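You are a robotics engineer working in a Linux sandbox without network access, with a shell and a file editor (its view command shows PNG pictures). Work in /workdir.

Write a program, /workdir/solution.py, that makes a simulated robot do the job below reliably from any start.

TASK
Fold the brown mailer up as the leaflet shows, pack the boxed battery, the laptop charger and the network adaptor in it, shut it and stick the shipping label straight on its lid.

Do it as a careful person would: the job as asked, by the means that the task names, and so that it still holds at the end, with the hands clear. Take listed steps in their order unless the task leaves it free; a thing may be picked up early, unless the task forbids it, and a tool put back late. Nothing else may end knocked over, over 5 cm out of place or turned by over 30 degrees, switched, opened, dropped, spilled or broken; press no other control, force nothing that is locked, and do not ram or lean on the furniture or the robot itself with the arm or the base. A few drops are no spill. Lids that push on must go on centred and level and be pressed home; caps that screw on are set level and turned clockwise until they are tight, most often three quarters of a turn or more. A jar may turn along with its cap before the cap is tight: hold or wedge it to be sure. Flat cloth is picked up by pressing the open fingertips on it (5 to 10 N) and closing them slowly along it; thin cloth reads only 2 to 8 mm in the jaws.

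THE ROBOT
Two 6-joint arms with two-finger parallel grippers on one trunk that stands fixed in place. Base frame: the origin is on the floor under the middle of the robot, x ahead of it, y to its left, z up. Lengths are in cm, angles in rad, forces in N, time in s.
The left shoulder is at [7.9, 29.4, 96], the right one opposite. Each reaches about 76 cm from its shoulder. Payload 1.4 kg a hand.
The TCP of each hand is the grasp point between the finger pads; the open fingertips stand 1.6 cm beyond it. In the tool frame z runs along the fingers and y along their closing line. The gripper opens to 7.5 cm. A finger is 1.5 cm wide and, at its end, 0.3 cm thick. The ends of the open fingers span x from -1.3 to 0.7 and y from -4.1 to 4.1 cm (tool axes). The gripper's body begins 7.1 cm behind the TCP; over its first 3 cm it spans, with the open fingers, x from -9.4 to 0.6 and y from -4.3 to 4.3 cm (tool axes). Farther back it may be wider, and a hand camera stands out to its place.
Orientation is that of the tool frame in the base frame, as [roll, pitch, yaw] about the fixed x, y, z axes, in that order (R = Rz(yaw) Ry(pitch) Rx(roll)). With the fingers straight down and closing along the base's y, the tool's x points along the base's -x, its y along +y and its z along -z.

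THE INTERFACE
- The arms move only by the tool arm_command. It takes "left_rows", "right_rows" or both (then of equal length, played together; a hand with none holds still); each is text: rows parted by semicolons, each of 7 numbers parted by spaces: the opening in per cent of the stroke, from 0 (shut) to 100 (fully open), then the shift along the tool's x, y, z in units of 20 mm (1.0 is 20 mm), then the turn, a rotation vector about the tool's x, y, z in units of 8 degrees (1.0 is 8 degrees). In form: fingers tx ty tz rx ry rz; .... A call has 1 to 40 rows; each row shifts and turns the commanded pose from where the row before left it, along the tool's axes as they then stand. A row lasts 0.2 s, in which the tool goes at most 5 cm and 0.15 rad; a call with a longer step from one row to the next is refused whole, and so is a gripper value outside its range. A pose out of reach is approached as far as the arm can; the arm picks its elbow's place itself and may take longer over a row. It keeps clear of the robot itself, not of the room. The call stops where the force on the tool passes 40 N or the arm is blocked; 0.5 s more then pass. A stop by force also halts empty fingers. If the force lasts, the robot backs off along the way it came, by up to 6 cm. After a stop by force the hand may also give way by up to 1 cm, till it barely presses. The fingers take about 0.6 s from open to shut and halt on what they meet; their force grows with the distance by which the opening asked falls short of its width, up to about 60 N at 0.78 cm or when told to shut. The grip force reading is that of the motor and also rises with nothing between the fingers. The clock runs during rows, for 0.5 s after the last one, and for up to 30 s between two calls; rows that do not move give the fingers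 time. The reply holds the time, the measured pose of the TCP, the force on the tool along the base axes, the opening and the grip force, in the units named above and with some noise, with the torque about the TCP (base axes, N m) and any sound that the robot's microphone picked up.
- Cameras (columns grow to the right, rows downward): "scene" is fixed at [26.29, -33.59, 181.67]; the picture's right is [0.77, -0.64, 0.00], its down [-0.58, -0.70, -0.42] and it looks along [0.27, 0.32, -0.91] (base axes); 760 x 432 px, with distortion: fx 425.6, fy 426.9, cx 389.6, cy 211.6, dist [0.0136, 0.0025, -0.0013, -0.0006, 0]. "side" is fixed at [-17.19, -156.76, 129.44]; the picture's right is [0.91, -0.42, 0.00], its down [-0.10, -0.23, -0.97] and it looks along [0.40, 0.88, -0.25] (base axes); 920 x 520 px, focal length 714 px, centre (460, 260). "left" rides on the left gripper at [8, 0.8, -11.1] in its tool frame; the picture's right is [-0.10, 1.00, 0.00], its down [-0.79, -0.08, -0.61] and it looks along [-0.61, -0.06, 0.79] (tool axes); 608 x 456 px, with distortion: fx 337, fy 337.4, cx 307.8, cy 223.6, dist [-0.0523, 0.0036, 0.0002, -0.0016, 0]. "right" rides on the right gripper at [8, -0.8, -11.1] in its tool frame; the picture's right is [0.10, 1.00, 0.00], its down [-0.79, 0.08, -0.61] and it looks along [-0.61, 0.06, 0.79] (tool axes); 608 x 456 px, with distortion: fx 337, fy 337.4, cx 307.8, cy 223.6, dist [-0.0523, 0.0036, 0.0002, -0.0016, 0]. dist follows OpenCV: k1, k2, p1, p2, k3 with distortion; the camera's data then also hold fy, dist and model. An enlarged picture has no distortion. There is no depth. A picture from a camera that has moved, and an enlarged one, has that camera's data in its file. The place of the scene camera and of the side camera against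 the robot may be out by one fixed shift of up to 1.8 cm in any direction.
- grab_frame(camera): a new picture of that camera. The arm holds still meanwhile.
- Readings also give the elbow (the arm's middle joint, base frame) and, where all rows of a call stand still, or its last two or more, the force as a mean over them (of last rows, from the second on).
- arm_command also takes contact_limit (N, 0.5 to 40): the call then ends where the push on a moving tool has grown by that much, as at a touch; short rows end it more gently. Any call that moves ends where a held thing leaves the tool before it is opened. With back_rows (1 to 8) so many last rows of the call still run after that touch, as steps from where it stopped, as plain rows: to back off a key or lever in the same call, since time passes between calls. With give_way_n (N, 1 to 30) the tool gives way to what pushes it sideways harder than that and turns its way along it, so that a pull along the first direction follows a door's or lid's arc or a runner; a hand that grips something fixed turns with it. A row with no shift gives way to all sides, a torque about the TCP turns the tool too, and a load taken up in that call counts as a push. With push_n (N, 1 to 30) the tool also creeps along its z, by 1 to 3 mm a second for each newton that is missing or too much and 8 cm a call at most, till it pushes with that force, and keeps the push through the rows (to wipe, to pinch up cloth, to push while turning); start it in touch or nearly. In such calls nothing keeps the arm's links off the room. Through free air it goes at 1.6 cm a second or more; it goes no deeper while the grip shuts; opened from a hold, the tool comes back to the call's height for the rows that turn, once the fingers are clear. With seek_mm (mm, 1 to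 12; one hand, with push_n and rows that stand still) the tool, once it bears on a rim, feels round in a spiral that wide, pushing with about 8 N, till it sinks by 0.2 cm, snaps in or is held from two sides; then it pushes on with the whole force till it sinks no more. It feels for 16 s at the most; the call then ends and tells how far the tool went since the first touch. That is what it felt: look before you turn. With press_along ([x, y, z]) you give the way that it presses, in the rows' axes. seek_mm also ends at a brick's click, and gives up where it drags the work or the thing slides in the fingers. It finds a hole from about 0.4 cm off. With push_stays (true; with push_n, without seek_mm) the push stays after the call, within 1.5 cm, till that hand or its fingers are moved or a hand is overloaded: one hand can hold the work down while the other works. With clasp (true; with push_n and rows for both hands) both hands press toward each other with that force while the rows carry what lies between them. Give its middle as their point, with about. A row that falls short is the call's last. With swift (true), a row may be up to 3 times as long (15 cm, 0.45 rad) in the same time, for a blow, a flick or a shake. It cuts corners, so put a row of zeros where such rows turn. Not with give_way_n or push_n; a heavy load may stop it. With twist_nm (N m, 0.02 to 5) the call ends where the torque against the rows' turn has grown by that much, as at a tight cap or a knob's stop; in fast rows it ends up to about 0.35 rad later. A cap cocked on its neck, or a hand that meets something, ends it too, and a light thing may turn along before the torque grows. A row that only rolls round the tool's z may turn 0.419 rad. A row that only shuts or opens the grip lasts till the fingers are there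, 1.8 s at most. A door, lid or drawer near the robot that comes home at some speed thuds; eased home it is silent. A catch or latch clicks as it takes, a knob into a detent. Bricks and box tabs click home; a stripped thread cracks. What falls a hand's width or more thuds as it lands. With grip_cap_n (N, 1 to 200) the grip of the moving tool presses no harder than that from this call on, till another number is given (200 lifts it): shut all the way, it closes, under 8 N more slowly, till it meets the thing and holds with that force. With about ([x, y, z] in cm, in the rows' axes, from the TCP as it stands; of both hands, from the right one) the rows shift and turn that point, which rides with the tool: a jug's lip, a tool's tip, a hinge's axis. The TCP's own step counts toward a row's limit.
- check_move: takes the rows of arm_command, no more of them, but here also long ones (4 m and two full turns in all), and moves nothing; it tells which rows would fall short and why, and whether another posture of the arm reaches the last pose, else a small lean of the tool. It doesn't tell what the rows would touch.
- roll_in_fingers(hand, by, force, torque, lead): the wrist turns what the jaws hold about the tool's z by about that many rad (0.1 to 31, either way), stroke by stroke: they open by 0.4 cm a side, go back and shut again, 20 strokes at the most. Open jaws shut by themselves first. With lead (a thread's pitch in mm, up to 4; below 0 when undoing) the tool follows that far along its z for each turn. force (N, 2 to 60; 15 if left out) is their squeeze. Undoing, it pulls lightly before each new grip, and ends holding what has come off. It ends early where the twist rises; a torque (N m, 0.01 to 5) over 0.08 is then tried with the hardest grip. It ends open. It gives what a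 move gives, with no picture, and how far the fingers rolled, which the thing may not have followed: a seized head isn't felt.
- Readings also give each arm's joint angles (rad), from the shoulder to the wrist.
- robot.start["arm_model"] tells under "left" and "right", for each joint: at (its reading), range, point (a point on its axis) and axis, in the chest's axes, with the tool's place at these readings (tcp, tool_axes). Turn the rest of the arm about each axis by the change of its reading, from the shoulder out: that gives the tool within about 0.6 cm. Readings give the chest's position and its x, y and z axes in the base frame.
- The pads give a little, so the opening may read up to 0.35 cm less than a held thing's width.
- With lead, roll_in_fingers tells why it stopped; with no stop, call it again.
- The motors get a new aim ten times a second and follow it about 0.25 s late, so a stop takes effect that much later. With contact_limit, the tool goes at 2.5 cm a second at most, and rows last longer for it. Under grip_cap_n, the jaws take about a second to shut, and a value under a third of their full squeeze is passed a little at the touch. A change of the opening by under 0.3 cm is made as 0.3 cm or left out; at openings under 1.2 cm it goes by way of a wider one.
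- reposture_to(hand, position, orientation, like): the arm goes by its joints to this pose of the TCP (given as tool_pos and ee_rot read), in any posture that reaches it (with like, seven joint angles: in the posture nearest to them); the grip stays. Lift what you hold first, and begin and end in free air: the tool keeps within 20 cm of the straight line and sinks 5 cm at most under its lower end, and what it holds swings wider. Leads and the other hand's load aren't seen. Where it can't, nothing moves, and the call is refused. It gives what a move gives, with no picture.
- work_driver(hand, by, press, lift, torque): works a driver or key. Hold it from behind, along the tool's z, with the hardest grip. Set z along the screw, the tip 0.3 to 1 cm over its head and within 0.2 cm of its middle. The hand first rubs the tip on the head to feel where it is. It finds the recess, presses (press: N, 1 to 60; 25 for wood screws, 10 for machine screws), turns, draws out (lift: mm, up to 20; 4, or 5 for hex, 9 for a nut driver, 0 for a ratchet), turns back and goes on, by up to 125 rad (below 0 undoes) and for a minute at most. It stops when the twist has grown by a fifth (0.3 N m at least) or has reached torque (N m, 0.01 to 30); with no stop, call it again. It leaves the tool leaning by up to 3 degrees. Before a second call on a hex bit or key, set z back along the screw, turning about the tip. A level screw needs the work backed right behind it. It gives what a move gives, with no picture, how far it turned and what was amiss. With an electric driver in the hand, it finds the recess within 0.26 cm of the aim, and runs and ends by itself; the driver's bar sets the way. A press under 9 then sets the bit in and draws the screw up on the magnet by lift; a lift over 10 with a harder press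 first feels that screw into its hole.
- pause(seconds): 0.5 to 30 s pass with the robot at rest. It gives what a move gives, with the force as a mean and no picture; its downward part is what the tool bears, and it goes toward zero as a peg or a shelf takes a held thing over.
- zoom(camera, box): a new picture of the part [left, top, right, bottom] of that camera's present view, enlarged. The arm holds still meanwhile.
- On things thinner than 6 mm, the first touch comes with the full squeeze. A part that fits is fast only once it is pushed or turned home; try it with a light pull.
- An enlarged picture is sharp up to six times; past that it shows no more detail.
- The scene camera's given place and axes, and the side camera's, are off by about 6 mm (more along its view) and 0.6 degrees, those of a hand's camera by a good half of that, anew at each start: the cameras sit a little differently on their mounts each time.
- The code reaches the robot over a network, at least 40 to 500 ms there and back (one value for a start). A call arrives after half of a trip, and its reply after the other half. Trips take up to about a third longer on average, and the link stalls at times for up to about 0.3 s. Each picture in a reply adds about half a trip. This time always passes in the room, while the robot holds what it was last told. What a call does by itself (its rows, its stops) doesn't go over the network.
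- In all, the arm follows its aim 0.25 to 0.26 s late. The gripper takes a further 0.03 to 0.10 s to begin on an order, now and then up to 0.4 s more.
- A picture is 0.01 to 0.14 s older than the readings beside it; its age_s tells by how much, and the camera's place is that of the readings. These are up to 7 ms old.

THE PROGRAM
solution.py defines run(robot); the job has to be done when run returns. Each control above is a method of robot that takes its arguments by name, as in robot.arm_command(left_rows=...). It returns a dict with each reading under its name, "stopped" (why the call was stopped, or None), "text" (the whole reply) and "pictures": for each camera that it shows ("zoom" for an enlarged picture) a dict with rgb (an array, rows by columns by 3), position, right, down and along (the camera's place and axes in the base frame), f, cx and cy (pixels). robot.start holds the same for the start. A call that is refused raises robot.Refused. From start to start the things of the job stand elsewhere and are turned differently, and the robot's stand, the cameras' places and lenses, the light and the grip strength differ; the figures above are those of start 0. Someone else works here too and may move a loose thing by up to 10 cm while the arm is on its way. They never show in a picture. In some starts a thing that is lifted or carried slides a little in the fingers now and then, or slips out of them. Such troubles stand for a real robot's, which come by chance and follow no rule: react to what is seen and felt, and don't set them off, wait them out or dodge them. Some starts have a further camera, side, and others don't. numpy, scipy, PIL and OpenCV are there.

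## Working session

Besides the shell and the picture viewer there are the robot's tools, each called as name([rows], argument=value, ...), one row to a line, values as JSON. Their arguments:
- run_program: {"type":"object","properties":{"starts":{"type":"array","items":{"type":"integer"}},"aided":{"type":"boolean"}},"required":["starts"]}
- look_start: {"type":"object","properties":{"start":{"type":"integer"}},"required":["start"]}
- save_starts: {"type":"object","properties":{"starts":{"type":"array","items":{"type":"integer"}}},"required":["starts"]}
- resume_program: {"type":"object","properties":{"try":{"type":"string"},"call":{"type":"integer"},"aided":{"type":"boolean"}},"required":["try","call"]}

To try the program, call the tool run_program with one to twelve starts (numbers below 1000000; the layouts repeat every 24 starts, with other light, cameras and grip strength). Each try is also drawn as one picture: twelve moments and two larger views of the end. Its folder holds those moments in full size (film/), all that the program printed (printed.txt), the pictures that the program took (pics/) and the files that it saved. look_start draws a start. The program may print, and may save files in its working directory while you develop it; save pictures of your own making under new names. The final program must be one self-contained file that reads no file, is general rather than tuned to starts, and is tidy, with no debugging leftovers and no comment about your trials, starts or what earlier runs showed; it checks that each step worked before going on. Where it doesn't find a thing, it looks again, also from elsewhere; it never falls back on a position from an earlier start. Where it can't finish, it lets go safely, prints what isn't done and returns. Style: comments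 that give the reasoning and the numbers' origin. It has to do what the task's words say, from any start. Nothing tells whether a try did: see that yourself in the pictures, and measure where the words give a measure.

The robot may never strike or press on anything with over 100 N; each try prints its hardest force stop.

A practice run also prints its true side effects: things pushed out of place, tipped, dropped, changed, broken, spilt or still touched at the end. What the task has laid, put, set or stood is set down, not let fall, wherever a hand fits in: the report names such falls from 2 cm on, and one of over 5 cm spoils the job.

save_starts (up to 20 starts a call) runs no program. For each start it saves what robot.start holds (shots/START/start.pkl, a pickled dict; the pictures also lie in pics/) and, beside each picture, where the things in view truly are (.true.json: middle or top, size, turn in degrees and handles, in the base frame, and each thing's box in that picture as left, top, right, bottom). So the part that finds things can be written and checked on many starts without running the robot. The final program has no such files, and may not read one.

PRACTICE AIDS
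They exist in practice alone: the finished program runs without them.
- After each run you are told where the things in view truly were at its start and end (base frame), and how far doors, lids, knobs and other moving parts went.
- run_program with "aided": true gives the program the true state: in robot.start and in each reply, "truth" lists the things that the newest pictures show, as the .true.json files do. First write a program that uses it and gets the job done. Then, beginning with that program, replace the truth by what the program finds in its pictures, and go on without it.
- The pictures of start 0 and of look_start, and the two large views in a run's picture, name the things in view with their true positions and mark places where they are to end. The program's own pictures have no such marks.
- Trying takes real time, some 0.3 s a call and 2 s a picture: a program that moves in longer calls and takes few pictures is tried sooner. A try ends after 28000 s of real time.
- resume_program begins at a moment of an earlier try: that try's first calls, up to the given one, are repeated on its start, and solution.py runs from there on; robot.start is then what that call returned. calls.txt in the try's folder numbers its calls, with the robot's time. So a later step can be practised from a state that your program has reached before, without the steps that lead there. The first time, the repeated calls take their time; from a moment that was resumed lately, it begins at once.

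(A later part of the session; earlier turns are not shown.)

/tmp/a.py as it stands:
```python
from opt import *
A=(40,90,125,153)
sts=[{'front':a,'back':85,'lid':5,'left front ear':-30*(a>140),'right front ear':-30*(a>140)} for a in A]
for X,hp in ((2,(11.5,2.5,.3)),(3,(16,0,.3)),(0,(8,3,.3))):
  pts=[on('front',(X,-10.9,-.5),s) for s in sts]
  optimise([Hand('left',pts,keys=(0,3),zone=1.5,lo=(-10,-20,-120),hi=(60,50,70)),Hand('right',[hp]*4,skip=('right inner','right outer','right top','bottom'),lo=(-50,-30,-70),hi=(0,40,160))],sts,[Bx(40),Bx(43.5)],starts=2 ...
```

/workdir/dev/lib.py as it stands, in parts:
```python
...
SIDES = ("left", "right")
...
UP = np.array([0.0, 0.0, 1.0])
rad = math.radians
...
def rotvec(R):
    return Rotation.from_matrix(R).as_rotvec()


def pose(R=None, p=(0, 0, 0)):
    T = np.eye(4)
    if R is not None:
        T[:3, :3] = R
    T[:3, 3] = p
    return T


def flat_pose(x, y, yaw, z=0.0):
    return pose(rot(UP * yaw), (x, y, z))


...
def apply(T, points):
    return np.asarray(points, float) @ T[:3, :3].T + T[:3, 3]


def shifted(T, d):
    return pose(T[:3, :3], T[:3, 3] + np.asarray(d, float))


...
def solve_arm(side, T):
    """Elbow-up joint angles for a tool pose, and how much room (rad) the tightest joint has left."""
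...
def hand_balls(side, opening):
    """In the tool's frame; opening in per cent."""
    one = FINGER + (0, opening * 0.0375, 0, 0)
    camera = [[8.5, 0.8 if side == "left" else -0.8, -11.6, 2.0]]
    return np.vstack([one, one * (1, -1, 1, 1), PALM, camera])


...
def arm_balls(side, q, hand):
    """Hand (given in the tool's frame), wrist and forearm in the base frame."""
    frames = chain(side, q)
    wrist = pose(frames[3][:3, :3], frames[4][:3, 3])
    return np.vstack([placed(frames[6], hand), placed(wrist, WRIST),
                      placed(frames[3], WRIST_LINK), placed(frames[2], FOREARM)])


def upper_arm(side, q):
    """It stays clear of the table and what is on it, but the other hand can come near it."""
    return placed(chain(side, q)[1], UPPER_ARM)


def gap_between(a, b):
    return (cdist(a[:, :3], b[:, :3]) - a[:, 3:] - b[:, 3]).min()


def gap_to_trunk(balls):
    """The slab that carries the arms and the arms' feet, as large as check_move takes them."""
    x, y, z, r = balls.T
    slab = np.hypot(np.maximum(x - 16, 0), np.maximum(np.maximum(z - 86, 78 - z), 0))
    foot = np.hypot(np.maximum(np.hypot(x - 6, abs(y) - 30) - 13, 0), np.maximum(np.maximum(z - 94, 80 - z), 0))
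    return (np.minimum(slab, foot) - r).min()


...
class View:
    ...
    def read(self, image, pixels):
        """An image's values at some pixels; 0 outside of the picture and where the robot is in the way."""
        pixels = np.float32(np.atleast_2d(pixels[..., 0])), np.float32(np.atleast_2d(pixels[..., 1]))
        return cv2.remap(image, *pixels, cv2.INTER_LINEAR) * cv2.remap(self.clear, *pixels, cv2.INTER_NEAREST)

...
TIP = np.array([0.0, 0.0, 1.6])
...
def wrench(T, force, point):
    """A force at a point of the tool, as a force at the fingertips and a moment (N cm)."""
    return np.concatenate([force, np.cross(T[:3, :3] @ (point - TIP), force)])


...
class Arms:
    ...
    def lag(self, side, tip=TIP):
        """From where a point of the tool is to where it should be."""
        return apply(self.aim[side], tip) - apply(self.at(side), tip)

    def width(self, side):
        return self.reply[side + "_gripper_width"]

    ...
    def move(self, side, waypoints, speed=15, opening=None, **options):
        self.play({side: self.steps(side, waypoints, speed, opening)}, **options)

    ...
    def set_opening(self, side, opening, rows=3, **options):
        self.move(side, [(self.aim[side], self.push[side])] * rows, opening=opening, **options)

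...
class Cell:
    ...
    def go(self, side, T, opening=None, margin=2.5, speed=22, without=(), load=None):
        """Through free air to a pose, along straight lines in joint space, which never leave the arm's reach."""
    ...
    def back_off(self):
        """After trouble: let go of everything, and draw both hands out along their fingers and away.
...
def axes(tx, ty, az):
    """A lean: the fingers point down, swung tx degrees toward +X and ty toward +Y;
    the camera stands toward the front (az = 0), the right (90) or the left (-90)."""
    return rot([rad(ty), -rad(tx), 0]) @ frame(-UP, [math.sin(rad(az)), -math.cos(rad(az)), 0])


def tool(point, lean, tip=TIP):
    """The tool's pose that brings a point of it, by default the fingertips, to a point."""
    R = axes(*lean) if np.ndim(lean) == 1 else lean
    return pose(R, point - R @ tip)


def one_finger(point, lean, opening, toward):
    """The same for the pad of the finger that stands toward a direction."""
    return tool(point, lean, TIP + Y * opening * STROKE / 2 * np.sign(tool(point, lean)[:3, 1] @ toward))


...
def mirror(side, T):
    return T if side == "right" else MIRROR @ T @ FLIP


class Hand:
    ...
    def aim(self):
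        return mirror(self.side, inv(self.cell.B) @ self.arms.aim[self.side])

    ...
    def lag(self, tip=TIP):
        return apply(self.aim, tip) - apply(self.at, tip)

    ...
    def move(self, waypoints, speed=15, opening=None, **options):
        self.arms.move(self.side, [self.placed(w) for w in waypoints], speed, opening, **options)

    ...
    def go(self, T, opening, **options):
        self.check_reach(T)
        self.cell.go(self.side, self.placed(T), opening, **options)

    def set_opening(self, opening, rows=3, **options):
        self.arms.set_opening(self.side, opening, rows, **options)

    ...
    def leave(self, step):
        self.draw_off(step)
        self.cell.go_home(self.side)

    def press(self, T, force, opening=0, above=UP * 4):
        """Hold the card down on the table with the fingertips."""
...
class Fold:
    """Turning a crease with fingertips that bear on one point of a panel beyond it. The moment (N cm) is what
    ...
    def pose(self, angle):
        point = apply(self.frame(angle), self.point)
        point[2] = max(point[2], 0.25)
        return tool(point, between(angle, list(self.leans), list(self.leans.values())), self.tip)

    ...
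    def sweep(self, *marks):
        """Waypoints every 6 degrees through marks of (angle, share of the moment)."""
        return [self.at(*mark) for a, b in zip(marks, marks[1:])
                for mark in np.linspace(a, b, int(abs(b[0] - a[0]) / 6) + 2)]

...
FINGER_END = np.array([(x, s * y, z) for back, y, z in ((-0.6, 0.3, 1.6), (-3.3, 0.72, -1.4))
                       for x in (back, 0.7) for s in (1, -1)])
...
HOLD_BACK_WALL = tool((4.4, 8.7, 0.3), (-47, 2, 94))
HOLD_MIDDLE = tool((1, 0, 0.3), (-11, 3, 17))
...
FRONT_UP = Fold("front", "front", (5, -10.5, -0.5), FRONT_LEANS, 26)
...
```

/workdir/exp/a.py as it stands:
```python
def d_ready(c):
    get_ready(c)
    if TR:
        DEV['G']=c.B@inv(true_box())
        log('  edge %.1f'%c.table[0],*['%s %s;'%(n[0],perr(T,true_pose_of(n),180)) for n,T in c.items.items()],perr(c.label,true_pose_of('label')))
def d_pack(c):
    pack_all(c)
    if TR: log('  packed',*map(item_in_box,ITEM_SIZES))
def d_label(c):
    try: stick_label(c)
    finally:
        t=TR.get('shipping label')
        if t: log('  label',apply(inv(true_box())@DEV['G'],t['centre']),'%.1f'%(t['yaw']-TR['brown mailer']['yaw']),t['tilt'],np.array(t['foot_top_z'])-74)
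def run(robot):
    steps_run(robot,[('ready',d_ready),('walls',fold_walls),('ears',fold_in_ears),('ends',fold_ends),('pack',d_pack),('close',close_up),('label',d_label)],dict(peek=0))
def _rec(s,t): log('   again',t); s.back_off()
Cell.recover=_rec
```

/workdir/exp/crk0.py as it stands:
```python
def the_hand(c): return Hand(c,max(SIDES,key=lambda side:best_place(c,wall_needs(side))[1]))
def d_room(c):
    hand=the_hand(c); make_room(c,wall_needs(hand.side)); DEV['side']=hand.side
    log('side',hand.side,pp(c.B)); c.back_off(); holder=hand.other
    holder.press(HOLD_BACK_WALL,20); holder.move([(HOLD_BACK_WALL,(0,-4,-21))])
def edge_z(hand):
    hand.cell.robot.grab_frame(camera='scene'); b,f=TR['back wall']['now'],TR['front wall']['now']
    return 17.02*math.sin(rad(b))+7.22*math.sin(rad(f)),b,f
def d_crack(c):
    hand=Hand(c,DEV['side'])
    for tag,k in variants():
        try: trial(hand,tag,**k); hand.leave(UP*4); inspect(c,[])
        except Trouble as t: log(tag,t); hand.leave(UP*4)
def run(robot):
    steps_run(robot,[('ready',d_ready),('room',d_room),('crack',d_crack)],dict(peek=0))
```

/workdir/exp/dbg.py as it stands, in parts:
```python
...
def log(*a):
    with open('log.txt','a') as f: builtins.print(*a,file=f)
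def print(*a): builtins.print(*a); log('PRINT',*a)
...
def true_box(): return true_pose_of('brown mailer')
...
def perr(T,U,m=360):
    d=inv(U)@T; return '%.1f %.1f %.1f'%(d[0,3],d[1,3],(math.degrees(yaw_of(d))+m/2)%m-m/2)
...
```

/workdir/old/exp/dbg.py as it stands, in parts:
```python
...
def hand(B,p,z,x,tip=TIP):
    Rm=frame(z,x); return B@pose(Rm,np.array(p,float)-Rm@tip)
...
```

```bash
cd /workdir; grep -h "^  edge " runs/15[34]*/log.txt | awk '{print $2}' | sort -n | tr '\n' ' '; sed -n 1,237p src/56_place.py
```

```text
19.7 19.7 19.7 19.7 19.7 20.0 20.3 24.7 25.3 25.3 25.7 25.7 26.0 26.0 26.0 26.0 26.3 30.0 30.7 30.7 31.0 31.3 35.3 35.3 

# ---------------------------------------------------------------------------
# Making room: before each step the mailer is brought to a place where the
# hands can do that step, and the items are moved out of their way
# ---------------------------------------------------------------------------
PIVOT = pose(p=(0, 3, 0))  # the blank needs the least room when it turns about this point
# The inside corners of the blank's right half: where a fingertip sits in each, and which way it opens.
CORNERS = ((14.9, -5.6, -45), (14.9, 5.6, 45), (11.7, 12.45, 5), (9.7, 21.55, 35))
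# The corners of the shut fingers, at their end and 3 cm up.
FINGER_END = np.array([(x, s * y, z) for back, y, z in ((-0.6, 0.3, 1.6), (-3.3, 0.72, -1.4))
                       for x in (back, 0.7) for s in (1, -1)])


def low_rim(angles):
    rim = rim_of(mailer_parts(pose(), angles))[::2]
    return rim[rim[:, 2] < 9]


def work_balls(cell, B, needs):
    """The arms at the poses that a step needs (pairs of a side and a pose), and their room to the joints' ends."""
    solved = [(side, *cell.arms.cal[side].solve(B @ mirror(side, T))) for side, T in needs]
    return (np.vstack([arm_balls(side, q, hand_balls(side, 20)) for side, q, _ in solved]),
            15 * min(room for _, _, room in solved))


def best_place(cell, needs, lenience=0.0):
    """The place with the best margins for a step, and what it is worth; the present one if that is nearly as good."""
    floor, planes, rim = Floor(cell, cell.fixtures()), planes_of(cell.fixtures()), low_rim(cell.angles)

    def worth(B):
        # The front crease has to lie on the table. A finger that starts just off the table would catch on its edge.
        margin = min(floor.gap(apply(B, rim)), floor.inside(apply(B, [(-10, -4.9, 0), (10, -4.9, 0)])) + 1.5)
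        if cell.angles["front"] < 10:
            margin = min(margin, abs(floor.inside(apply(B, (0, -12.9, 0)))) + 0.6)
        if margin > 0:
            balls, room = work_balls(cell, B, needs)
            margin = min(margin, room, gap_to_trunk(balls) + 1.5, gaps(balls, planes).min())
        return min(margin, 3) - 0.02 * np.linalg.norm((level(B) - (41, 0, -math.pi / 2)) * (1, 1, 20))

    here = worth(cell.B)
    if here > 2 - lenience:
        return cell.B, here
    places = [flat_pose(x, y, rad(yaw), TABLE_Z) for x in np.arange(36, 46, 1.5) for y in np.arange(-10, 18, 2.5)
              for yaw in range(-110, -64, 7)]
    best = max(places, key=worth)
    return (cell.B, here) if here > worth(best) - 0.7 - lenience else (best, worth(best))


def slide_path(cell, goal):
    """Closely spaced poses that take the mailer to the goal, past the feeder and the leaflet."""
    floor, rim, flat = Floor(cell, cell.fixtures()), low_rim(cell.angles), cell.lid_lies_flat()
    start, end = level(cell.B @ PIVOT), level(goal @ PIVOT)

    def pose_at(node):
        return flat_pose(*node, TABLE_Z) @ inv(PIVOT)

    def margin(node):
        B = pose_at(node)
        return min(floor.gap(apply(B, rim)), floor.inside(apply(B, (0, 6 * flat, 0))) - 2 - 3 * flat)

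    def line(a, b):
        return np.linspace(a, b, math.ceil(np.linalg.norm((b - a)[:2]) / 1.4 + abs(b - a)[2] / 0.09) + 1)[1:]

    turn = wrap(end[2] - start[2])
    for wanted, turn in itertools.product((2.5, 1.2, 0.4), (turn, turn - math.copysign(2 * math.pi, turn))):
        end[2] = start[2] + turn
        tight = [margin(start), margin(end)]

        def free(node):
            return margin(node) > min(wanted, *(g - 0.6 + 0.1 * np.linalg.norm((node - e) * (1, 1, 15))
                                                for g, e in zip(tight, (start, end))))

        spots = [np.array([x, y, start[2] + turn * t]) for x in range(36, 53, 4) for y in range(-12, 13, 4)
                 for t in np.linspace(0, 1, 2 + int(abs(turn) / 0.7))]
        route = cheapest_route([start, end] + list(filter(free, spots)), (1, 1, 15), lambda a, b: all(map(free, line(a, b))))
        if route:
            return [cell.B] + [pose_at(node) for a, b in zip(route, route[1:]) for node in line(a, b)]
    raise Trouble("there is no room to slide the mailer")


def ramp(T, toward):
    """How high above its lowest point the shut fingers first meet an edge. From 0.3 cm on they would ride over the card."""
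    points = FINGER_END @ T[:3, :3].T
    return points[np.argmax(points @ (toward - 1.3 * UP)), 2] - points[:, 2].min()


class Track:
    """The way of one hand's fingertips in a corner of the blank, as far along a path as that hand can go."""

    def __init__(self, cell, path, side, seat, out, turn):
        rate, floor = cell.rater(side, 0, ["mailer"]), Floor(cell, [])
        points = np.array([apply(B, seat) for B in path])
        self.seat, self.out, self.poses, self.ways, self.balls, self.worth = seat, out, [], [], [], []
        for k, (B, point) in enumerate(zip(path, points)):
            way = unit(points[min(k + 2, len(path) - 1)] - points[max(k - 2, 0)] + 1e-6)
            T = trailing(cell, side, point, turn)
            first = shifted(T, B[:3, :3] @ out * 1.6 * (k == 0))
            margin = min(rate([first]), floor.inside(apply(first, TIP)) + 0.3)
            # A rubber tip that is pushed over the table digs in once it is 17 degrees ahead of its wrist,
            # though a short stroke can't build up much force even then.
            if margin < 0.8 or (T[:3, 2] @ way > 0.25 and k > 4):
                break
            riding = max(ramp(T, -B[:3, :3] @ rot(UP * a) @ out) for a in (-0.85, 0.85))
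            self.worth.append(np.interp(riding, (0.15, 0.3), (1, 0.2)) + 0.02 * min(margin, 3))
            self.poses.append(T)
            self.ways.append(way)
            q = solve_arm(side, shifted(first, UP * 3 * (k == 0)))[0]
            self.balls.append(np.vstack([arm_balls(side, q, hand_balls(side, 0))[::2], upper_arm(side, q)]))


def best_tracks(cell, path):
    """Tracks for both hands, in corners that face each other, and how many steps of the path they make."""
    raised = max(cell.angles["front"], cell.angles["bottom"]) > 12
    tracks = {side: [Track(cell, path, side, np.array([s * x, y, 0.1]), rot(UP * rad(way)) @ X * (s, 1, 1), turn)
                     for x, y, way in CORNERS if y > 10 or not raised for s in (1, -1) for turn in range(-90, 91, 30)]
              for side in SIDES}
    options = []
    for left, right in itertools.product(*tracks.values()):
        line, count = unit(right.seat - left.seat + 1e-6), min(len(left.poses), len(right.poses))
        if count > 1 and min(right.out @ line, -left.out @ line) > 0.78:
            worth = np.minimum.accumulate(np.minimum(left.worth[:count], right.worth[:count]))
            options.append((worth, left, right))
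    best = (0, 0, None)
    for worth, left, right in sorted(options, key=lambda option: -option[0].sum()):
        if worth.sum() > best[0]:
            count = next((k for k in range(len(worth)) if gap_between(left.balls[k], right.balls[k]) < 6.8), len(worth))
            if count > 1 and worth[:count].sum() > best[0]:
                best = (worth[:count].sum(), count, dict(left=left, right=right))
    if best[2] is None:
        raise Trouble("the hands can't reach the blank")
    note("slide", best[1], len(path), "%.1f" % best[0], [t.seat[:2] for t in best[2].values()])
    return best[2], best[1]


def slide_blank(cell, path):
    """Fingertips can't drag card over the table. So they stand on the table and clamp it between two of its corners."""
    arms, (tracks, count) = cell.arms, best_tracks(cell, path[:26])
    line = tracks["right"].seat - tracks["left"].seat

    def beside(side, k, height):
        return shifted(tracks[side].poses[k], path[k][:3, :3] @ tracks[side].out * 1.6 + UP * height)

    def clamping(side, k, ahead):
        # The push ahead makes up for the drag of the tips, which have to bear on the table.
        inward = path[k][:3, :3] @ unit(line) * (1 if side == "left" else -1)
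        return shifted(tracks[side].poses[k], sunk[side]), 3.5 * inward + ahead * tracks[side].ways[k] - 4 * UP

    for side in SIDES:
        cell.go(side, beside(side, 0, 4), 0)
    arms.move_both(lambda s: [beside(s, 0, 1)], 5)
    level_push = {s: arms.settle(s) * (1, 1, 0) for s in SIDES}
    arms.move_both(lambda s: [(beside(s, 0, 0), level_push[s] - UP * force) for force in (0, 6)], 5)
    [say(Hand(cell, s), "down") for s in SIDES]
    # The arms are stiff up and down, so a few millimetres of error in the table's height would undo that push.
    sunk = {s: -UP * arms.lag(s)[2] for s in SIDES}
    for steps in np.array_split(range(count), math.ceil(count / 7)):
        arms.move_both(lambda s: [clamping(s, k, 3.5 * (k > 0)) for k in (steps[0], *steps, steps[-1])], 8)
        cell.B = path[steps[-1]]
        tips = [apply(arms.at(s), TIP) for s in SIDES]
        slipped = np.linalg.norm(line) - np.linalg.norm(tips[1] - tips[0])
        note("  ", steps[-1], "slipped %.1f" % slipped, *[arms.lag(s) for s in SIDES])
        if abs(slipped) > 1.6:
            break
    # A finger that has slipped into a slit or under the card has to come out by as much before it rises.
    out = {s: cell.B[:3, :3] @ tracks[s].out * (1.2 + np.clip(slipped, 0, 2.5)) for s in SIDES}
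    arms.move_both(lambda s: [arms.at(s)] + [shifted(arms.at(s), out[s] + UP * z) for z in (0.4, 0.4, 5)], 6)
    for side in SIDES:
        cell.go_home(side)


def slide_by_wall(cell, path, side):
    hand = Hand(cell, side)
    pinch(hand)
    held = on_front_wall(88)
    cell.arms.move(side, [B @ mirror(side, shifted(held, UP * 0.2)) for B in path + path[-1:] * 2], 8)
    cell.B = path[-1]
    hand.move([(held, -15 * UP)])


def slide_shut(cell, path):
    """The shut box is clamped by its ends, between the fingertips of both hands."""
    arms, T = cell.arms, tool((10.8, 0, 3), (-30, 20, -8))

    def clamping(side, B, ahead):
        held = B @ mirror(side, T)
        way = unit((path[-1] @ mirror(side, T) - held)[:3, 3] + 1e-6)
        return held, B[:3, 0] * (10 if side == "left" else -10) + ahead * way

    for side in SIDES:
        Hand(cell, side).go(shifted(T, X * 3), 0)
    arms.move_both(lambda s: [cell.B @ mirror(s, T), clamping(s, cell.B, 0)] + [clamping(s, B, 3) for B in path[1:-1]]
                   + [clamping(s, path[-1], 0)] * 2, 5)
    cell.B = path[-1]
    arms.move_both(lambda s: [arms.at(s), cell.B @ mirror(s, shifted(T, X * 4))], 6)
    for side in SIDES:
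        cell.go_home(side)


def make_room(cell, needs, holder=None):
    """Slide the mailer and set items aside until the hands are free for the poses that a step needs."""
    cell.needs, slides = needs, 0
    for _ in range(16):
        # A slide ends within about 1 cm and 4 degrees, so there is no use in asking for the very best place.
        goal = best_place(cell, needs, 0.4 * min(slides, 3))[0]
        if goal is not cell.B: note("place", pp(cell.B), "->", pp(goal))
        path = [goal] if goal is cell.B else slide_path(cell, goal)
        balls = work_balls(cell, goal, needs)[0]
        swept = [(slab, B @ T) for B in path for slab, T in mailer_parts(pose(), cell.angles) if T[2, 3] < 9]
        busy = Floor(cell, swept, balls[balls[:, 2] - balls[:, 3] < TABLE_Z + 3.5])
        in_the_way = [name for name, T in cell.items.items() if busy.gap(rim_of(item_parts(name, T))) < 1.2]
        try:
            if in_the_way:
                unpinch(cell)
                name = max(in_the_way, key=lambda name: ease_of_picking(cell, name, cell.items[name]) > 0)
                note("aside", name, pp(cell.items[name]))
                put_aside(cell, name, busy, goal)
                locate(cell, name)
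                continue
            if goal is cell.B:
                return
            slides += 1
            if cell.lid_lies_flat():
                if any(cell.arms.push[side].any() for side in SIDES):
                    cell.back_off()
                    inspect(cell, [])
                slide_blank(cell, path)
            elif cell.angles["lid"] > 85:
                slide_shut(cell, path)
            else:
                slide_by_wall(cell, path, cell.pinching or holder or "left")
        except Trouble as trouble:
            cell.recover(trouble)
            for name in set(ITEM_SIZES) - set(cell.packed):
                locate(cell, name)
        inspect(cell, [])
    raise Trouble("could not make room for the hands")
```

```bash
cd /workdir; cat dev/state.py | head -40; cat > /tmp/t.py <<'E'
from state import *; import lib
from lib import *
lib.note=lambda *a:0
import itertools
def bal(side,B,T,op):
    q,room=solve_arm(side,B@mirror(side,T)); return np.vstack([arm_balls(side,q,hand_balls(side,op)),upper_arm(side,q)]),room*15
for Bp in ((41,0,-90),(40.5,-2,-80),(43,0,-90),(39,3,-97)):
  B=flat_pose(Bp[0],Bp[1],rad(Bp[2]),74)
  print(Bp)
  for az,tx in ((90,0),(-90,0)):
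    L=[bal('left',B,one_finger((9,-4.6,.3),(tx,ty,az),100,Y),100) for ty in (3,-8)]
    out=[]
    for x,lean in ((5,(-16,35,90)),(8,(-16,35,90)),(9,(-30,35,90)),(9,(-40,35,60)),(11,(-40,30,20))):
        U=[bal('right',B,tool((x,y,z),lean),0) for y,z in ((-13.5,.4),(-10.5,.6),(-8.5,4.2))]
        out.append('%.1f/%.1f/%.1f'%(min(gap_between(l[0],u[0]) for l in L for u in U),min(u[1] for u in U),min(gap_to_trunk(u[0]) for u in U)))
    print('  ',az,'L room %.1f'%min(l[1] for l in L),out)
  h=bal('left',B,HOLD_MIDDLE,0); print('   ref',[round(gap_between(h[0],bal('right',B,FRONT_UP.pose(a),0)[0]),1) for a in (5,45,90)])
E
dev/py /tmp/t.py
```

```text
from layouts import *
pp=lambda T:"%.1f %.1f %.0f"%(T[0,3],T[1,3],math.degrees(yaw_of(T)))
def load(run,step):
    st=pickle.load(open(f'/workdir/runs/{run}/state_{step}.pkl','rb')); k=int(run.split('start')[1])%24
    c=cell_of(k); lf=st['cell'].pop('leaflet'); c.__dict__.update(st['cell']); c.leaflet=[(Slab(o,30),T) for o,T in lf]; return c
def load_cal(c,run,step):
    st=pickle.load(open(f'/workdir/runs/{run}/state_{step}.pkl','rb')); c.arms.cal={s:Calibration(s,x) for s,x in st['arms']['cal'].items()}
    for s in SIDES: c.arms.aim[s]=home_pose(s)
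    c.arms.at=lambda s:c.arms.aim[s]
(41, 0, -90)
   90 L room 11.4 ['-0.3/7.6/-3.5', '1.4/5.9/-3.5', '4.5/2.4/-3.5', '6.4/1.2/-3.8', '9.0/1.6/-3.7']
   -90 L room -1.3 ['-0.7/7.6/-3.5', '0.6/5.9/-3.5', '3.5/2.4/-3.5', '5.6/1.2/-3.8', '10.5/1.6/-3.7']
   ref [np.float64(5.1), np.float64(4.9), np.float64(4.2)]
(40.5, -2, -80)
   90 L room 11.4 ['-0.3/4.2/-3.5', '1.4/2.8/-3.5', '4.0/0.6/-3.5', '5.1/0.9/-3.8', '7.6/3.3/-3.5']
   -90 L room -6.2 ['-0.7/4.2/-3.5', '0.6/2.8/-3.5', '3.5/0.6/-3.5', '5.6/0.9/-3.8', '10.5/3.3/-3.5']
   ref [np.float64(5.1), np.float64(4.9), np.float64(4.2)]
(43, 0, -90)
   90 L room 10.7 ['-0.3/8.1/-3.5', '1.4/6.4/-3.5', '4.5/3.0/-3.5', '6.4/2.0/-3.5', '9.2/2.7/-3.5']
   -90 L room -0.8 ['-0.7/8.1/-3.5', '0.6/6.4/-3.5', '3.5/3.0/-3.5', '5.6/2.0/-3.5', '10.5/2.7/-3.5']
   ref [np.float64(5.1), np.float64(4.9), np.float64(4.2)]
(39, 3, -97)
   90 L room 12.4 ['-0.3/11.4/-3.5', '1.4/9.4/-3.5', '4.5/5.0/-3.5', '6.4/2.7/-3.5', '10.2/1.4/-3.8']
   -90 L room 2.3 ['-0.7/11.4/-3.5', '0.6/9.4/-3.5', '3.5/5.0/-3.5', '5.6/2.7/-3.5', '10.5/1.4/-3.8']
   ref [np.float64(5.1), np.float64(4.9), np.float64(4.2)]
```

```bash
cd /workdir; cat > /tmp/t.py <<'E'
from state import *; import lib
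from lib import *
import itertools
def bal(side,B,T,op):
    q,room=solve_arm(side,B@mirror(side,T)); return arm_balls(side,q,hand_balls(side,op)),room*15
Bs=[flat_pose(x,y,rad(a),74) for x,y,a in ((41,0,-90),(40.5,-2,-80),(43,0,-90),(39,3,-97))]
Ls=[[bal('left',B,one_finger((9,-4.6,.3),(0,ty,90),100,Y),100)[0] for ty in (3,-8)] for B in Bs]
res=[]
for x,tx,ty,az in itertools.product((7,9,11),(-45,-35,-25,-15),(25,35,45),(30,50,70,90,110)):
    R=axes(tx,ty,az); P=(FINGER_END-TIP)@R.T; P[:,2]-=P[:,2].min()
    lo,hi=P[:4],P[4:]; t=(2.0-lo[:,2])/(hi[:,2]-lo[:,2]); reach=lo[:,1].max()-(lo[:,1]+t*(hi[:,1]-lo[:,1])).max(); top=lo[lo[:,1].argmax(),2]
    if reach<.7: continue
    g=r=k=z=99
    for B,L in zip(Bs,Ls):
        for y,zz in ((-13.5,.4),(-10.5,.6),(-8.8,4)):
            u,room=bal('right',B,tool((x,y,zz),R),0); g=min(g,*(gap_between(l,u) for l in L)); r=min(r,room); k=min(k,gap_to_trunk(u)); z=min(z,(u[:,2]-u[:,3])[np.linalg.norm(u[:,:3]-apply(B,(x,y,zz)),axis=1)>4].min()-74)
    res.append((round(min(g-2.5,r,k+1.5,z+1),1),x,tx,ty,az,'g%.1f r%.1f k%.1f z%.1f reach %.1f top %.1f'%(g,r,k,z,reach,top)))
for r in sorted(res)[::-1][:12]: print(*r)
E
dev/py /tmp/t.py
```

```text
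-1.0 9 -15 35 90 g2.1 r2.6 k-2.5 z2.8 reach 0.7 top 0.3
-1.1 11 -15 35 90 g3.7 r1.8 k-2.6 z2.8 reach 0.7 top 0.3
-1.2 7 -25 35 90 g1.9 r1.8 k-2.7 z2.6 reach 0.7 top 0.3
-1.4 11 -25 35 90 g4.8 r0.6 k-2.9 z2.6 reach 0.7 top 0.3
-1.4 9 -25 35 90 g3.6 r1.1 k-2.9 z2.6 reach 0.7 top 0.3
-1.7 11 -15 35 110 g4.1 r1.2 k-3.2 z2.5 reach 0.9 top 0.4
-1.7 9 -15 35 110 g2.4 r2.0 k-3.2 z2.5 reach 0.9 top 0.4
-1.7 7 -15 45 90 g0.8 r2.3 k-3.2 z2.2 reach 1.0 top 0.4
-1.7 7 -15 35 110 g1.0 r2.9 k-3.2 z2.5 reach 0.9 top 0.4
-1.9 7 -15 45 110 g1.5 r2.1 k-3.4 z1.9 reach 1.2 top 0.5
-2.0 7 -15 35 90 g0.5 r3.4 k-2.4 z2.8 reach 0.7 top 0.3
-2.3 11 -15 45 110 g4.3 r0.3 k-3.8 z1.9 reach 1.2 top 0.5
```

```bash
cd /workdir; cat > exp/crk.py <<'E'
FAR_TIP=None
def span(pitch,y=-4.62):
    return one_finger((9,y,0.3),(0,pitch,90),100,Y)
def pressing(T,force):
    far=max((TIP+(0,s*3.9,0) for s in(1,-1)),key=lambda p:apply(T,p)[1]); return T,wrench(T,np.array(force,float),far)
PRY=Fold("front","front",(9,-11.2,-0.5),{5:(-24,27,90),40:(-24,35,90)},26)
def pk(hand,tag):
    e,b,f=edge_z(hand); T=hand.at; tips=sorted((apply(T,TIP+(0,s*hand.arms.width(hand.side)/2,0)) for s in(1,-1)),key=lambda p:p[1])
    log('  ',tag,hand.side[0],*tips,'err',np.degrees(rotvec(T[:3,:3]@hand.aim[:3,:3].T)),'w%.2f g%.1f'%(hand.arms.width(hand.side),hand.arms.reply[hand.side+'_grip_force']),'b%.1f f%.1f'%(b,f),perr(true_box(),hand.cell.B))
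def trial(U,tag,cap=6,down=20,pitch=-7,fold=0):
    c=U.cell; L=U.other
    if c.arms.push[L.side].any(): c.back_off()
    U.press(HOLD_BACK_WALL@np.eye(4),20)
    before=shifted(span(4),(0,-1.1,-.3)); edge=shifted(span(4),(0,0,-.1))
    L.go(shifted(before,UP*3),100,margin=1.5)
    L.move([before,(before,-8*UP),(before,-8*UP)],4)
    L.move([(edge,(0,2,-7)),(edge,(0,7,-6)),(edge,(0,7,-6))],3); pk(L,'edge')
    y=-4.62-np.clip(L.lag()[1],-1,1)
    L.move([(span(2.3,y),(0,6,-12)),pressing(span(2.3,y),(0,5,-down))],3)
    L.set_opening(0,4,grip_cap_n=cap); pk(L,'grip')
    L.move([pressing(span(2.3,y),(0,0,-down))],3)
    U.leave(UP*4); pk(L,'free')
    L.move([pressing(span(p,y),(0,0,-down)) for p in np.linspace(2.3,pitch,6)],3); pk(L,'lift')
    if fold:
        start=tool((9,y-8.9,0.25),(-24,24,90))
        U.go(shifted(start,UP*3),0,margin=1.5); U.move([start,(start,-3*UP),(shifted(PRY.pose(0),(0,y+4.62-.3,0)),(0,2,-2))],4); pk(U,'under')
        L.set_opening(100,3,grip_cap_n=200); pk(L,'open')
        U.move(PRY.sweep((3,0.5),(30,1),(fold,1)),5); pk(U,'apex')
        U.move(PRY.sweep((fold,1),(15,0)),10); U.leave((2,-2,3)); pk(L,'end')
    else:
        L.move([pressing(span(2.3,y),(0,0,-down))],3); L.set_opening(100,3,grip_cap_n=200)
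    L.leave(UP*4)
def variants():
    return [('a',{}),('b',dict(cap=4,down=16,pitch=-12)),('c',dict(cap=8,down=26,pitch=-12)),('fold',dict(fold=55))]
E
sed -i "s/try: trial(hand,tag,\*\*k); hand.leave(UP\*4); inspect(c,\[\])/try: log(tag); trial(hand,tag,**k); inspect(c,[])/; s/except Trouble as t: log(tag,t); hand.leave(UP\*4)/except Trouble as t: log(tag,t); c.back_off()/" exp/crk0.py; tail -n 8 exp/crk0.py
python3 build.py exp/dbg.py exp/trk.py exp/a.py exp/crk0.py exp/crk.py 157.86:room; grep -n "grip_cap_n" src/*.py
```

```text
    return 17.02*math.sin(rad(b))+7.22*math.sin(rad(f)),b,f
def d_crack(c):
    hand=Hand(c,DEV['side'])
    for tag,k in variants():
        try: log(tag); trial(hand,tag,**k); inspect(c,[])
        except Trouble as t: log(tag,t); c.back_off()
def run(robot):
    steps_run(robot,[('ready',d_ready),('room',d_room),('crack',d_crack)],dict(peek=0))
resume 157_start86 call 86
src/53_items.py:156:    arms.set_opening(side, 0, 7, grip_cap_n=GRIP_FORCE)
src/60_fold.py:196:        hand.set_opening(0, 4, grip_cap_n=200)
src/80_label.py:64:    arms.set_opening("right", 0, 5, grip_cap_n=200)
```

resume_program(try="157_start86", call=86, aided=true)

```text
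start 86: the program ran to its end; ended at 407 s after 90 calls; force stops 1, the hardest at 40 N; side effects: none; picture: runs/166_start86/film.png
truly, at the start (base frame, cm): brown mailer middle [47.6, 2.0, 74.1], turned -120.0 degrees; boxed battery middle [52.0, 40.3, 74.8], turned 109.0 degrees; brown mailer inside top [47.9, 1.8, 74.3], turned -120.0 degrees; laptop charger middle [31.2, 43.1, 75.1], turned 69.0 degrees; network adaptor middle [36.7, -32.8, 74.8], turned -91.0 degrees; shipping label middle [56.2, -30.5, 81.5], turned -108.0 degrees; brown mailer right front ear middle [34.3, -4.4, 74.1], turned to -0.0 degrees (shut 90.0, open 0.0); brown mailer right wall top middle [38.7, -13.7, 74.1], turned to 0.0 degrees (shut 90.0, open 0.0); brown mailer right outer wall middle [40.7, -10.2, 74.1], turned to -0.0 degrees (shut 90.0, open 0.0); brown mailer right inner wall middle [36.8, -17.0, 74.1], turned to 0.0 degrees (shut 90.0, open 0.0); brown mailer front wall middle [40.2, 6.2, 74.1], turned to -0.0 degrees (shut 90.0, open 0.0); brown mailer right back ear middle [48.9, -12.7, 74.1], turned to 0.0 degrees (shut 90.0, open 0.0); brown mailer back wall middle [55.0, -2.3, 74.1], turned to -0.0 degrees (shut 90.0, open 0.0); brown mailer left front ear middle [46.3, 16.7, 74.1], turned to -0.0 degrees (shut 90.0, open 0.0); brown mailer right lid wing middle [56.3, -16.7, 74.1], turned to 0.0 degrees (shut 90.0, open 0.0); brown mailer left outer wall middle [54.5, 14.1, 74.1], turned to -0.0 degrees (shut 90.0, open 0.0)
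truly, at the end (base frame, cm): brown mailer middle [41.0, -1.8, 74.2], turned -80.0 degrees; boxed battery middle [52.0, 40.3, 74.8], turned 109.0 degrees; brown mailer inside top [41.4, -1.7, 74.3], turned -80.0 degrees; laptop charger middle [31.2, 43.1, 75.1], turned 69.0 degrees; network adaptor middle [36.7, -32.8, 74.8], turned -91.0 degrees; shipping label middle [56.2, -30.5, 81.5], turned -108.0 degrees; brown mailer left inner wall middle [37.4, 19.8, 74.2], turned to 0.0 degrees (shut 90.0, open 0.0); brown mailer right inner wall middle [44.7, -23.3, 74.2], turned to -0.0 degrees (shut 90.0, open 0.0); brown mailer right front ear middle [34.8, -15.2, 74.2], turned to 0.1 degrees (shut 90.0, open 0.0); brown mailer left wall top middle [38.0, 16.0, 74.2], turned to 0.1 degrees (shut 90.0, open 0.0); brown mailer right wall top middle [44.0, -19.5, 74.2], turned to 0.0 degrees (shut 90.0, open 0.0); brown mailer right outer wall middle [43.4, -15.6, 74.2], turned to 0.2 degrees (shut 90.0, open 0.0); brown mailer left outer wall middle [38.7, 12.0, 74.2], turned to 0.2 degrees (shut 90.0, open 0.0); brown mailer left front ear middle [30.7, 8.8, 74.2], turned to 0.2 degrees (shut 90.0, open 0.0); brown mailer left back ear middle [47.3, 11.6, 74.2], turned to 0.2 degrees (shut 90.0, open 0.0); label feeder middle [60.5, -31.9, 77.7], turned -108.0 degrees
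truly, parts that move: brown mailer right front ear turns from 90 (shut) to 0 (open) degrees: -0 at the start, -0 to 0.1 on the way, 0.1 at the end; brown mailer right wall top turns from 90 (shut) to 0 (open) degrees: 0 at the start, 0 to 0.1 on the way, 0 at the end; brown mailer right outer wall turns from 90 (shut) to 0 (open) degrees: -0 at the start, -0 to 0.2 on the way, 0.2 at the end; brown mailer right inner wall turns from 90 (shut) to 0 (open) degrees: 0 at the start, 0 to 0 on the way, -0 at the end; brown mailer front wall turns from 90 (shut) to 0 (open) degrees: -0 at the start, -0 to 13.2 on the way, 0 at the end; brown mailer right back ear turns from 90 (shut) to 0 (open) degrees: 0 at the start, 0 to 0.1 on the way, 0.1 at the end; brown mailer back wall turns from 90 (shut) to 0 (open) degrees: -0 at the start, -0 to -0 on the way, -0 at the end; brown mailer left front ear turns from 90 (shut) to 0 (open) degrees: -0 at the start, -0 to 0.2 on the way, 0.2 at the end
```

```bash
cd /workdir; grep -v "^  see [0-9]* $" runs/166_start86/log.txt | tail -n 40 | cut -c1-200
```

```text
a
   edge l [  9.2 -12.3  -0. ] [ 9.2 -4.8  0.4] err [-0.7 -0.5 -0.1] w7.50 g0.3 b-0.0 f-0.0 -0.2 0.2 0.6
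   grip l [  9.  -12.2  -0.2] [ 9.  -5.2 -0.1] err [-0.9 -0.  -0.3] w7.01 g10.2 b-0.0 f-0.0 -0.2 0.2 0.6
   free l [  8.9 -12.6  -0.2] [ 8.9 -5.6 -0.1] err [-1.3  0.1 -0.1] w7.01 g9.9 b-0.0 f0.0 -0.2 0.2 0.6
   lift l [  9.  -12.3   0.8] [ 9.  -5.4 -0.1] err [-0.1 -0.2 -0.1] w6.99 g9.9 b-0.0 f8.2 -0.2 0.2 0.6
b
   edge l [  9.2 -12.3  -0.1] [ 9.2 -4.8  0.4] err [-0.1 -0.3 -0.4] w7.50 g0.4 b0.0 f0.0 -0.1 0.2 0.6
   grip l [  9.1 -12.1  -0.2] [ 9.1 -5.2  0. ] err [-0.7  0.2 -0.3] w6.98 g6.8 b-0.0 f0.0 -0.1 0.2 0.6
   free l [  9.  -12.4  -0.2] [ 9.  -5.4 -0. ] err [-1.1  0.4 -0.1] w6.98 g7.8 b-0.0 f0.1 -0.1 0.2 0.6
   lift l [  9.1 -12.2   1.5] [ 9.1 -5.3  0. ] err [ 0.3 -0.3 -0.1] w6.98 g7.1 b-0.0 f12.9 -0.1 0.2 0.6
c
   edge l [  9.3 -12.4  -0. ] [ 9.4 -4.9  0.4] err [-0.6 -0.4 -0.1] w7.50 g0.2 b0.0 f0.0 -0.1 0.2 0.7
   grip l [  9.1 -12.3  -0.3] [ 9.1 -5.4 -0.2] err [-0.9  0.1  0. ] w6.94 g6.8 b-0.0 f0.0 -0.1 0.2 0.7
   free l [  9.3 -12.8  -0.4] [ 9.3 -5.8 -0.3] err [-1.5 -0.   0.1] w6.96 g7.6 b-0.0 f0.0 -0.1 0.2 0.7
   lift l [  9.1 -12.2   1.3] [ 9.1 -5.4 -0.1] err [ 0.2 -0.4  0.1] w6.94 g7.8 b-0.0 f13.2 -0.1 0.2 0.7
fold
   edge l [  9.4 -12.1  -0. ] [ 9.4 -4.6  0.5] err [ 0.2 -0.3 -0.1] w7.50 g0.1 b0.0 f0.0 -0.1 0.2 0.6
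   grip l [  9.2 -12.2  -0.3] [ 9.2 -5.  -0.1] err [-0.7 -0.2 -0.1] w7.25 g4.8 b-0.0 f0.1 -0.1 0.2 0.6
   free l [  9.1 -12.5  -0.2] [ 9.1 -5.2 -0.1] err [-1.3 -0.  -0. ] w7.25 g5.0 b-0.0 f0.3 -0.1 0.2 0.6
   lift l [  9.2 -12.3   0.8] [ 9.2 -5.1 -0.1] err [-0.2 -0.5  0. ] w7.23 g3.6 b-0.0 f8.7 -0.1 0.2 0.6
   STOP 166 stopped in row 2 (left hand): the force on the tool passed its limit at 40 N (the readings are from after the 
fold stopped in row 2 (left hand): the force on the tool passed its limit at 40 N (the readings are from after the stop); the commanded pose is now the measured one
== crack n176 t406 p19 cpu5 40.5 -2.1 -80 
```

```bash
cd /workdir; tail -n 18 runs/166_start86/calls.txt | cut -c1-260
```

```text
159 368.7 s arm_command
160 371.3 s arm_command
161 378.4 s arm_command
162 378.6 s grab_frame
163 380.5 s arm_command
164 380.6 s grab_frame
165 384.8 s arm_command
166 385.7 s arm_command
167 386.6 s reposture_to
168 387.4 s reposture_to
169 388.8 s arm_command
170 390.2 s arm_command
171 392.7 s arm_command
172 396.6 s arm_command
173 397.4 s arm_command
174 399.9 s arm_command
175 405.4 s arm_command
176 406.5 s pause
```

```bash
cd /workdir; cat > /tmp/t.py <<'E'
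from state import *; import lib
from lib import *
for Bp in ((41,0,-90),(40.5,-2,-80),(44,0,-90),(39,3,-97),(44,-5,-100)):
  B=flat_pose(Bp[0],Bp[1],rad(Bp[2]),74)
  for side in SIDES:
    print(Bp,side,[[round(15*solve_arm(side,B@mirror(side,one_finger((x,-4.9,.3),(0,ty,90),95,Y)))[1],1) for ty in (0,-20,-35,-50,-65)] for x in (9,3)])
E
dev/py /tmp/t.py | sed 's/np.float64//g'
python3 - <<'E'
p='exp/crk.py'; s=open(p).read()
s=s.replace("perr(true_box(),hand.cell.B))","perr(true_box(),hand.cell.B),np.round(hand.arms.reply[hand.side+'_contact_force']))")
s=s.replace("fold=0):","fold=0,more=()):")
s=s.replace("    if fold:\n","    for p in more: L.move([pressing(span(a,y),(0,0,-down)) for a in np.linspace(pitch,p,4)],4); pk(L,'more'); pitch=p\n    if fold:\n")
s=s[:s.index("def variants")]+"def variants():\n    return [('fold',dict(fold=22,cap=4,down=13,pitch=-9)),('one',dict(cap=7,down=14,pitch=-12,more=(-22,-32,-42,-50)))]\n"
open(p,'w').write(s)
E
python3 build.py exp/dbg.py exp/trk.py exp/a.py exp/crk0.py exp/crk.py 157.86:room
```

```text
(41, 0, -90) left [[(14.2), (7.2), (1.1), (-8.2), (-20.2)], [(12.5), (5.5), (-1.7), (-15.0), (-32.2)]]
(41, 0, -90) right [[(14.2), (7.2), (1.1), (-8.2), (-20.2)], [(12.5), (5.5), (-1.7), (-15.0), (-32.2)]]
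(40.5, -2, -80) left [[(13.5), (7.9), (2.6), (-4.9), (-15.1)], [(11.3), (5.6), (-0.9), (-13.9), (-30.1)]]
(40.5, -2, -80) right [[(14.9), (7.0), (0.6), (-8.9), (-20.9)], [(13.7), (5.9), (-1.0), (-11.7), (-29.4)]]
(44, 0, -90) left [[(13.3), (5.8), (-1.3), (-12.9), (-30.5)], [(11.6), (3.8), (-6.1), (-24.5), (-42.6)]]
(44, 0, -90) right [[(13.3), (5.8), (-1.3), (-12.9), (-30.5)], [(11.6), (3.8), (-6.1), (-24.5), (-42.6)]]
(39, 3, -97) left [[(14.6), (8.0), (2.1), (-4.9), (-12.5)], [(14.2), (7.0), (0.8), (-8.4), (-21.6)]]
(39, 3, -97) right [[(13.7), (8.0), (2.7), (-4.6), (-14.3)], [(11.5), (5.8), (-0.5), (-12.8), (-29.1)]]
(44, -5, -100) left [[(12.0), (3.1), (-8.4), (-28.4), (-47.5)], [(10.3), (-0.0), (-18.9), (-39.2), (-58.6)]]
(44, -5, -100) right [[(14.3), (7.7), (2.0), (-6.0), (-16.1)], [(12.6), (6.0), (-0.5), (-11.8), (-28.7)]]
resume 157_start86 call 86
```

```bash
cd /workdir; python3 - <<'E'
p='exp/crk.py'; s=open(p).read()
s=s[:s.index("def variants")]+"def variants():\n    return [('fold',dict(fold=20,cap=4,down=13,pitch=-9)),('one',dict(cap=6,down=14,pitch=-12,more=(-22,-30,-30,-15,-5))),('one',dict(cap=6,down=14,pitch=-12,more=(-30,-40,-40,-20,-8)))]\n"
s=s.replace("    L.leave(UP*4)\n","    L.leave(UP*4); log('   rest',edge_z(L))\n")
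s=s.replace("L.move([pressing(span(2.3,y),(0,0,-down))],3); L.set_opening(100","L.set_opening(100")
open(p,'w').write(s)
E
python3 build.py exp/dbg.py exp/trk.py exp/a.py exp/crk0.py exp/crk.py 157.86:room
```

```text
resume 157_start86 call 86
```

resume_program(try="157_start86", call=86, aided=true)

```text
start 86: the program ran to its end; ended at 378 s after 95 calls; force stops 1, the hardest at 49 N; side effects: none; picture: runs/167_start86/film.png
truly, at the start (base frame, cm): brown mailer middle [47.6, 2.0, 74.1], turned -120.0 degrees; boxed battery middle [52.0, 40.3, 74.8], turned 109.0 degrees; brown mailer inside top [47.9, 1.8, 74.3], turned -120.0 degrees; laptop charger middle [31.2, 43.1, 75.1], turned 69.0 degrees; network adaptor middle [36.7, -32.8, 74.8], turned -91.0 degrees; shipping label middle [56.2, -30.5, 81.5], turned -108.0 degrees; brown mailer right front ear middle [34.3, -4.4, 74.1], turned to -0.0 degrees (shut 90.0, open 0.0); brown mailer right wall top middle [38.7, -13.7, 74.1], turned to 0.0 degrees (shut 90.0, open 0.0); brown mailer right outer wall middle [40.7, -10.2, 74.1], turned to -0.0 degrees (shut 90.0, open 0.0); brown mailer right inner wall middle [36.8, -17.0, 74.1], turned to 0.0 degrees (shut 90.0, open 0.0); brown mailer front wall middle [40.2, 6.2, 74.1], turned to -0.0 degrees (shut 90.0, open 0.0); brown mailer right back ear middle [48.9, -12.7, 74.1], turned to 0.0 degrees (shut 90.0, open 0.0); brown mailer back wall middle [55.0, -2.3, 74.1], turned to -0.0 degrees (shut 90.0, open 0.0); brown mailer left front ear middle [46.3, 16.7, 74.1], turned to -0.0 degrees (shut 90.0, open 0.0); brown mailer right lid wing middle [56.3, -16.7, 74.1], turned to 0.0 degrees (shut 90.0, open 0.0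); brown mailer left outer wall middle [54.5, 14.1, 74.1], turned to -0.0 degrees (shut 90.0, open 0.0)
truly, at the end (base frame, cm): brown mailer middle [40.9, -1.8, 74.2], turned -81.0 degrees; boxed battery middle [52.0, 40.3, 74.8], turned 109.0 degrees; brown mailer inside top [41.3, -1.8, 74.3], turned -81.0 degrees; laptop charger middle [31.2, 43.1, 75.1], turned 69.0 degrees; network adaptor middle [36.7, -32.8, 74.8], turned -91.0 degrees; shipping label middle [56.2, -30.5, 81.5], turned -108.0 degrees; brown mailer left inner wall middle [37.4, 19.8, 74.3], turned to 0.0 degrees (shut 90.0, open 0.0); brown mailer right front ear middle [34.7, -15.1, 75.2], turned to 0.1 degrees (shut 90.0, open 0.0); brown mailer right inner wall middle [44.4, -23.4, 74.2], turned to 0.0 degrees (shut 90.0, open 0.0); brown mailer left wall top middle [38.0, 15.9, 74.2], turned to 0.1 degrees (shut 90.0, open 0.0); brown mailer right wall top middle [43.8, -19.6, 74.2], turned to 0.0 degrees (shut 90.0, open 0.0); brown mailer left outer wall middle [38.7, 12.0, 74.2], turned to 0.5 degrees (shut 90.0, open 0.0); brown mailer left front ear middle [30.8, 8.8, 75.2], turned to 0.2 degrees (shut 90.0, open 0.0); brown mailer right outer wall middle [43.1, -15.6, 74.2], turned to 0.0 degrees (shut 90.0, open 0.0); brown mailer left back ear middle [47.2, 11.5, 74.2], turned to 0.1 degrees (shut 90.0, open 0.0); label feeder middle [60.5, -31.9, 77.7], turned -108.0 degrees
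truly, parts that move: brown mailer right front ear turns from 90 (shut) to 0 (open) degrees: -0 at the start, -0 to 0.1 on the way, 0.1 at the end; brown mailer right wall top turns from 90 (shut) to 0 (open) degrees: 0 at the start, 0 to 0.1 on the way, 0 at the end; brown mailer right outer wall turns from 90 (shut) to 0 (open) degrees: -0 at the start, -0 to -0 on the way, 0 at the end; brown mailer right inner wall turns from 90 (shut) to 0 (open) degrees: 0 at the start, 0 to 0 on the way, 0 at the end; brown mailer front wall turns from 90 (shut) to 0 (open) degrees: -0 at the start, -0 to 48.1 on the way, 17.3 at the end; brown mailer right back ear turns from 90 (shut) to 0 (open) degrees: 0 at the start, 0 to 0.1 on the way, 0.1 at the end; brown mailer back wall turns from 90 (shut) to 0 (open) degrees: -0 at the start, -1.4 to -0 on the way, -0.1 at the end; brown mailer left front ear turns from 90 (shut) to 0 (open) degrees: -0 at the start, -0 to 0.2 on the way, 0.2 at the end
```

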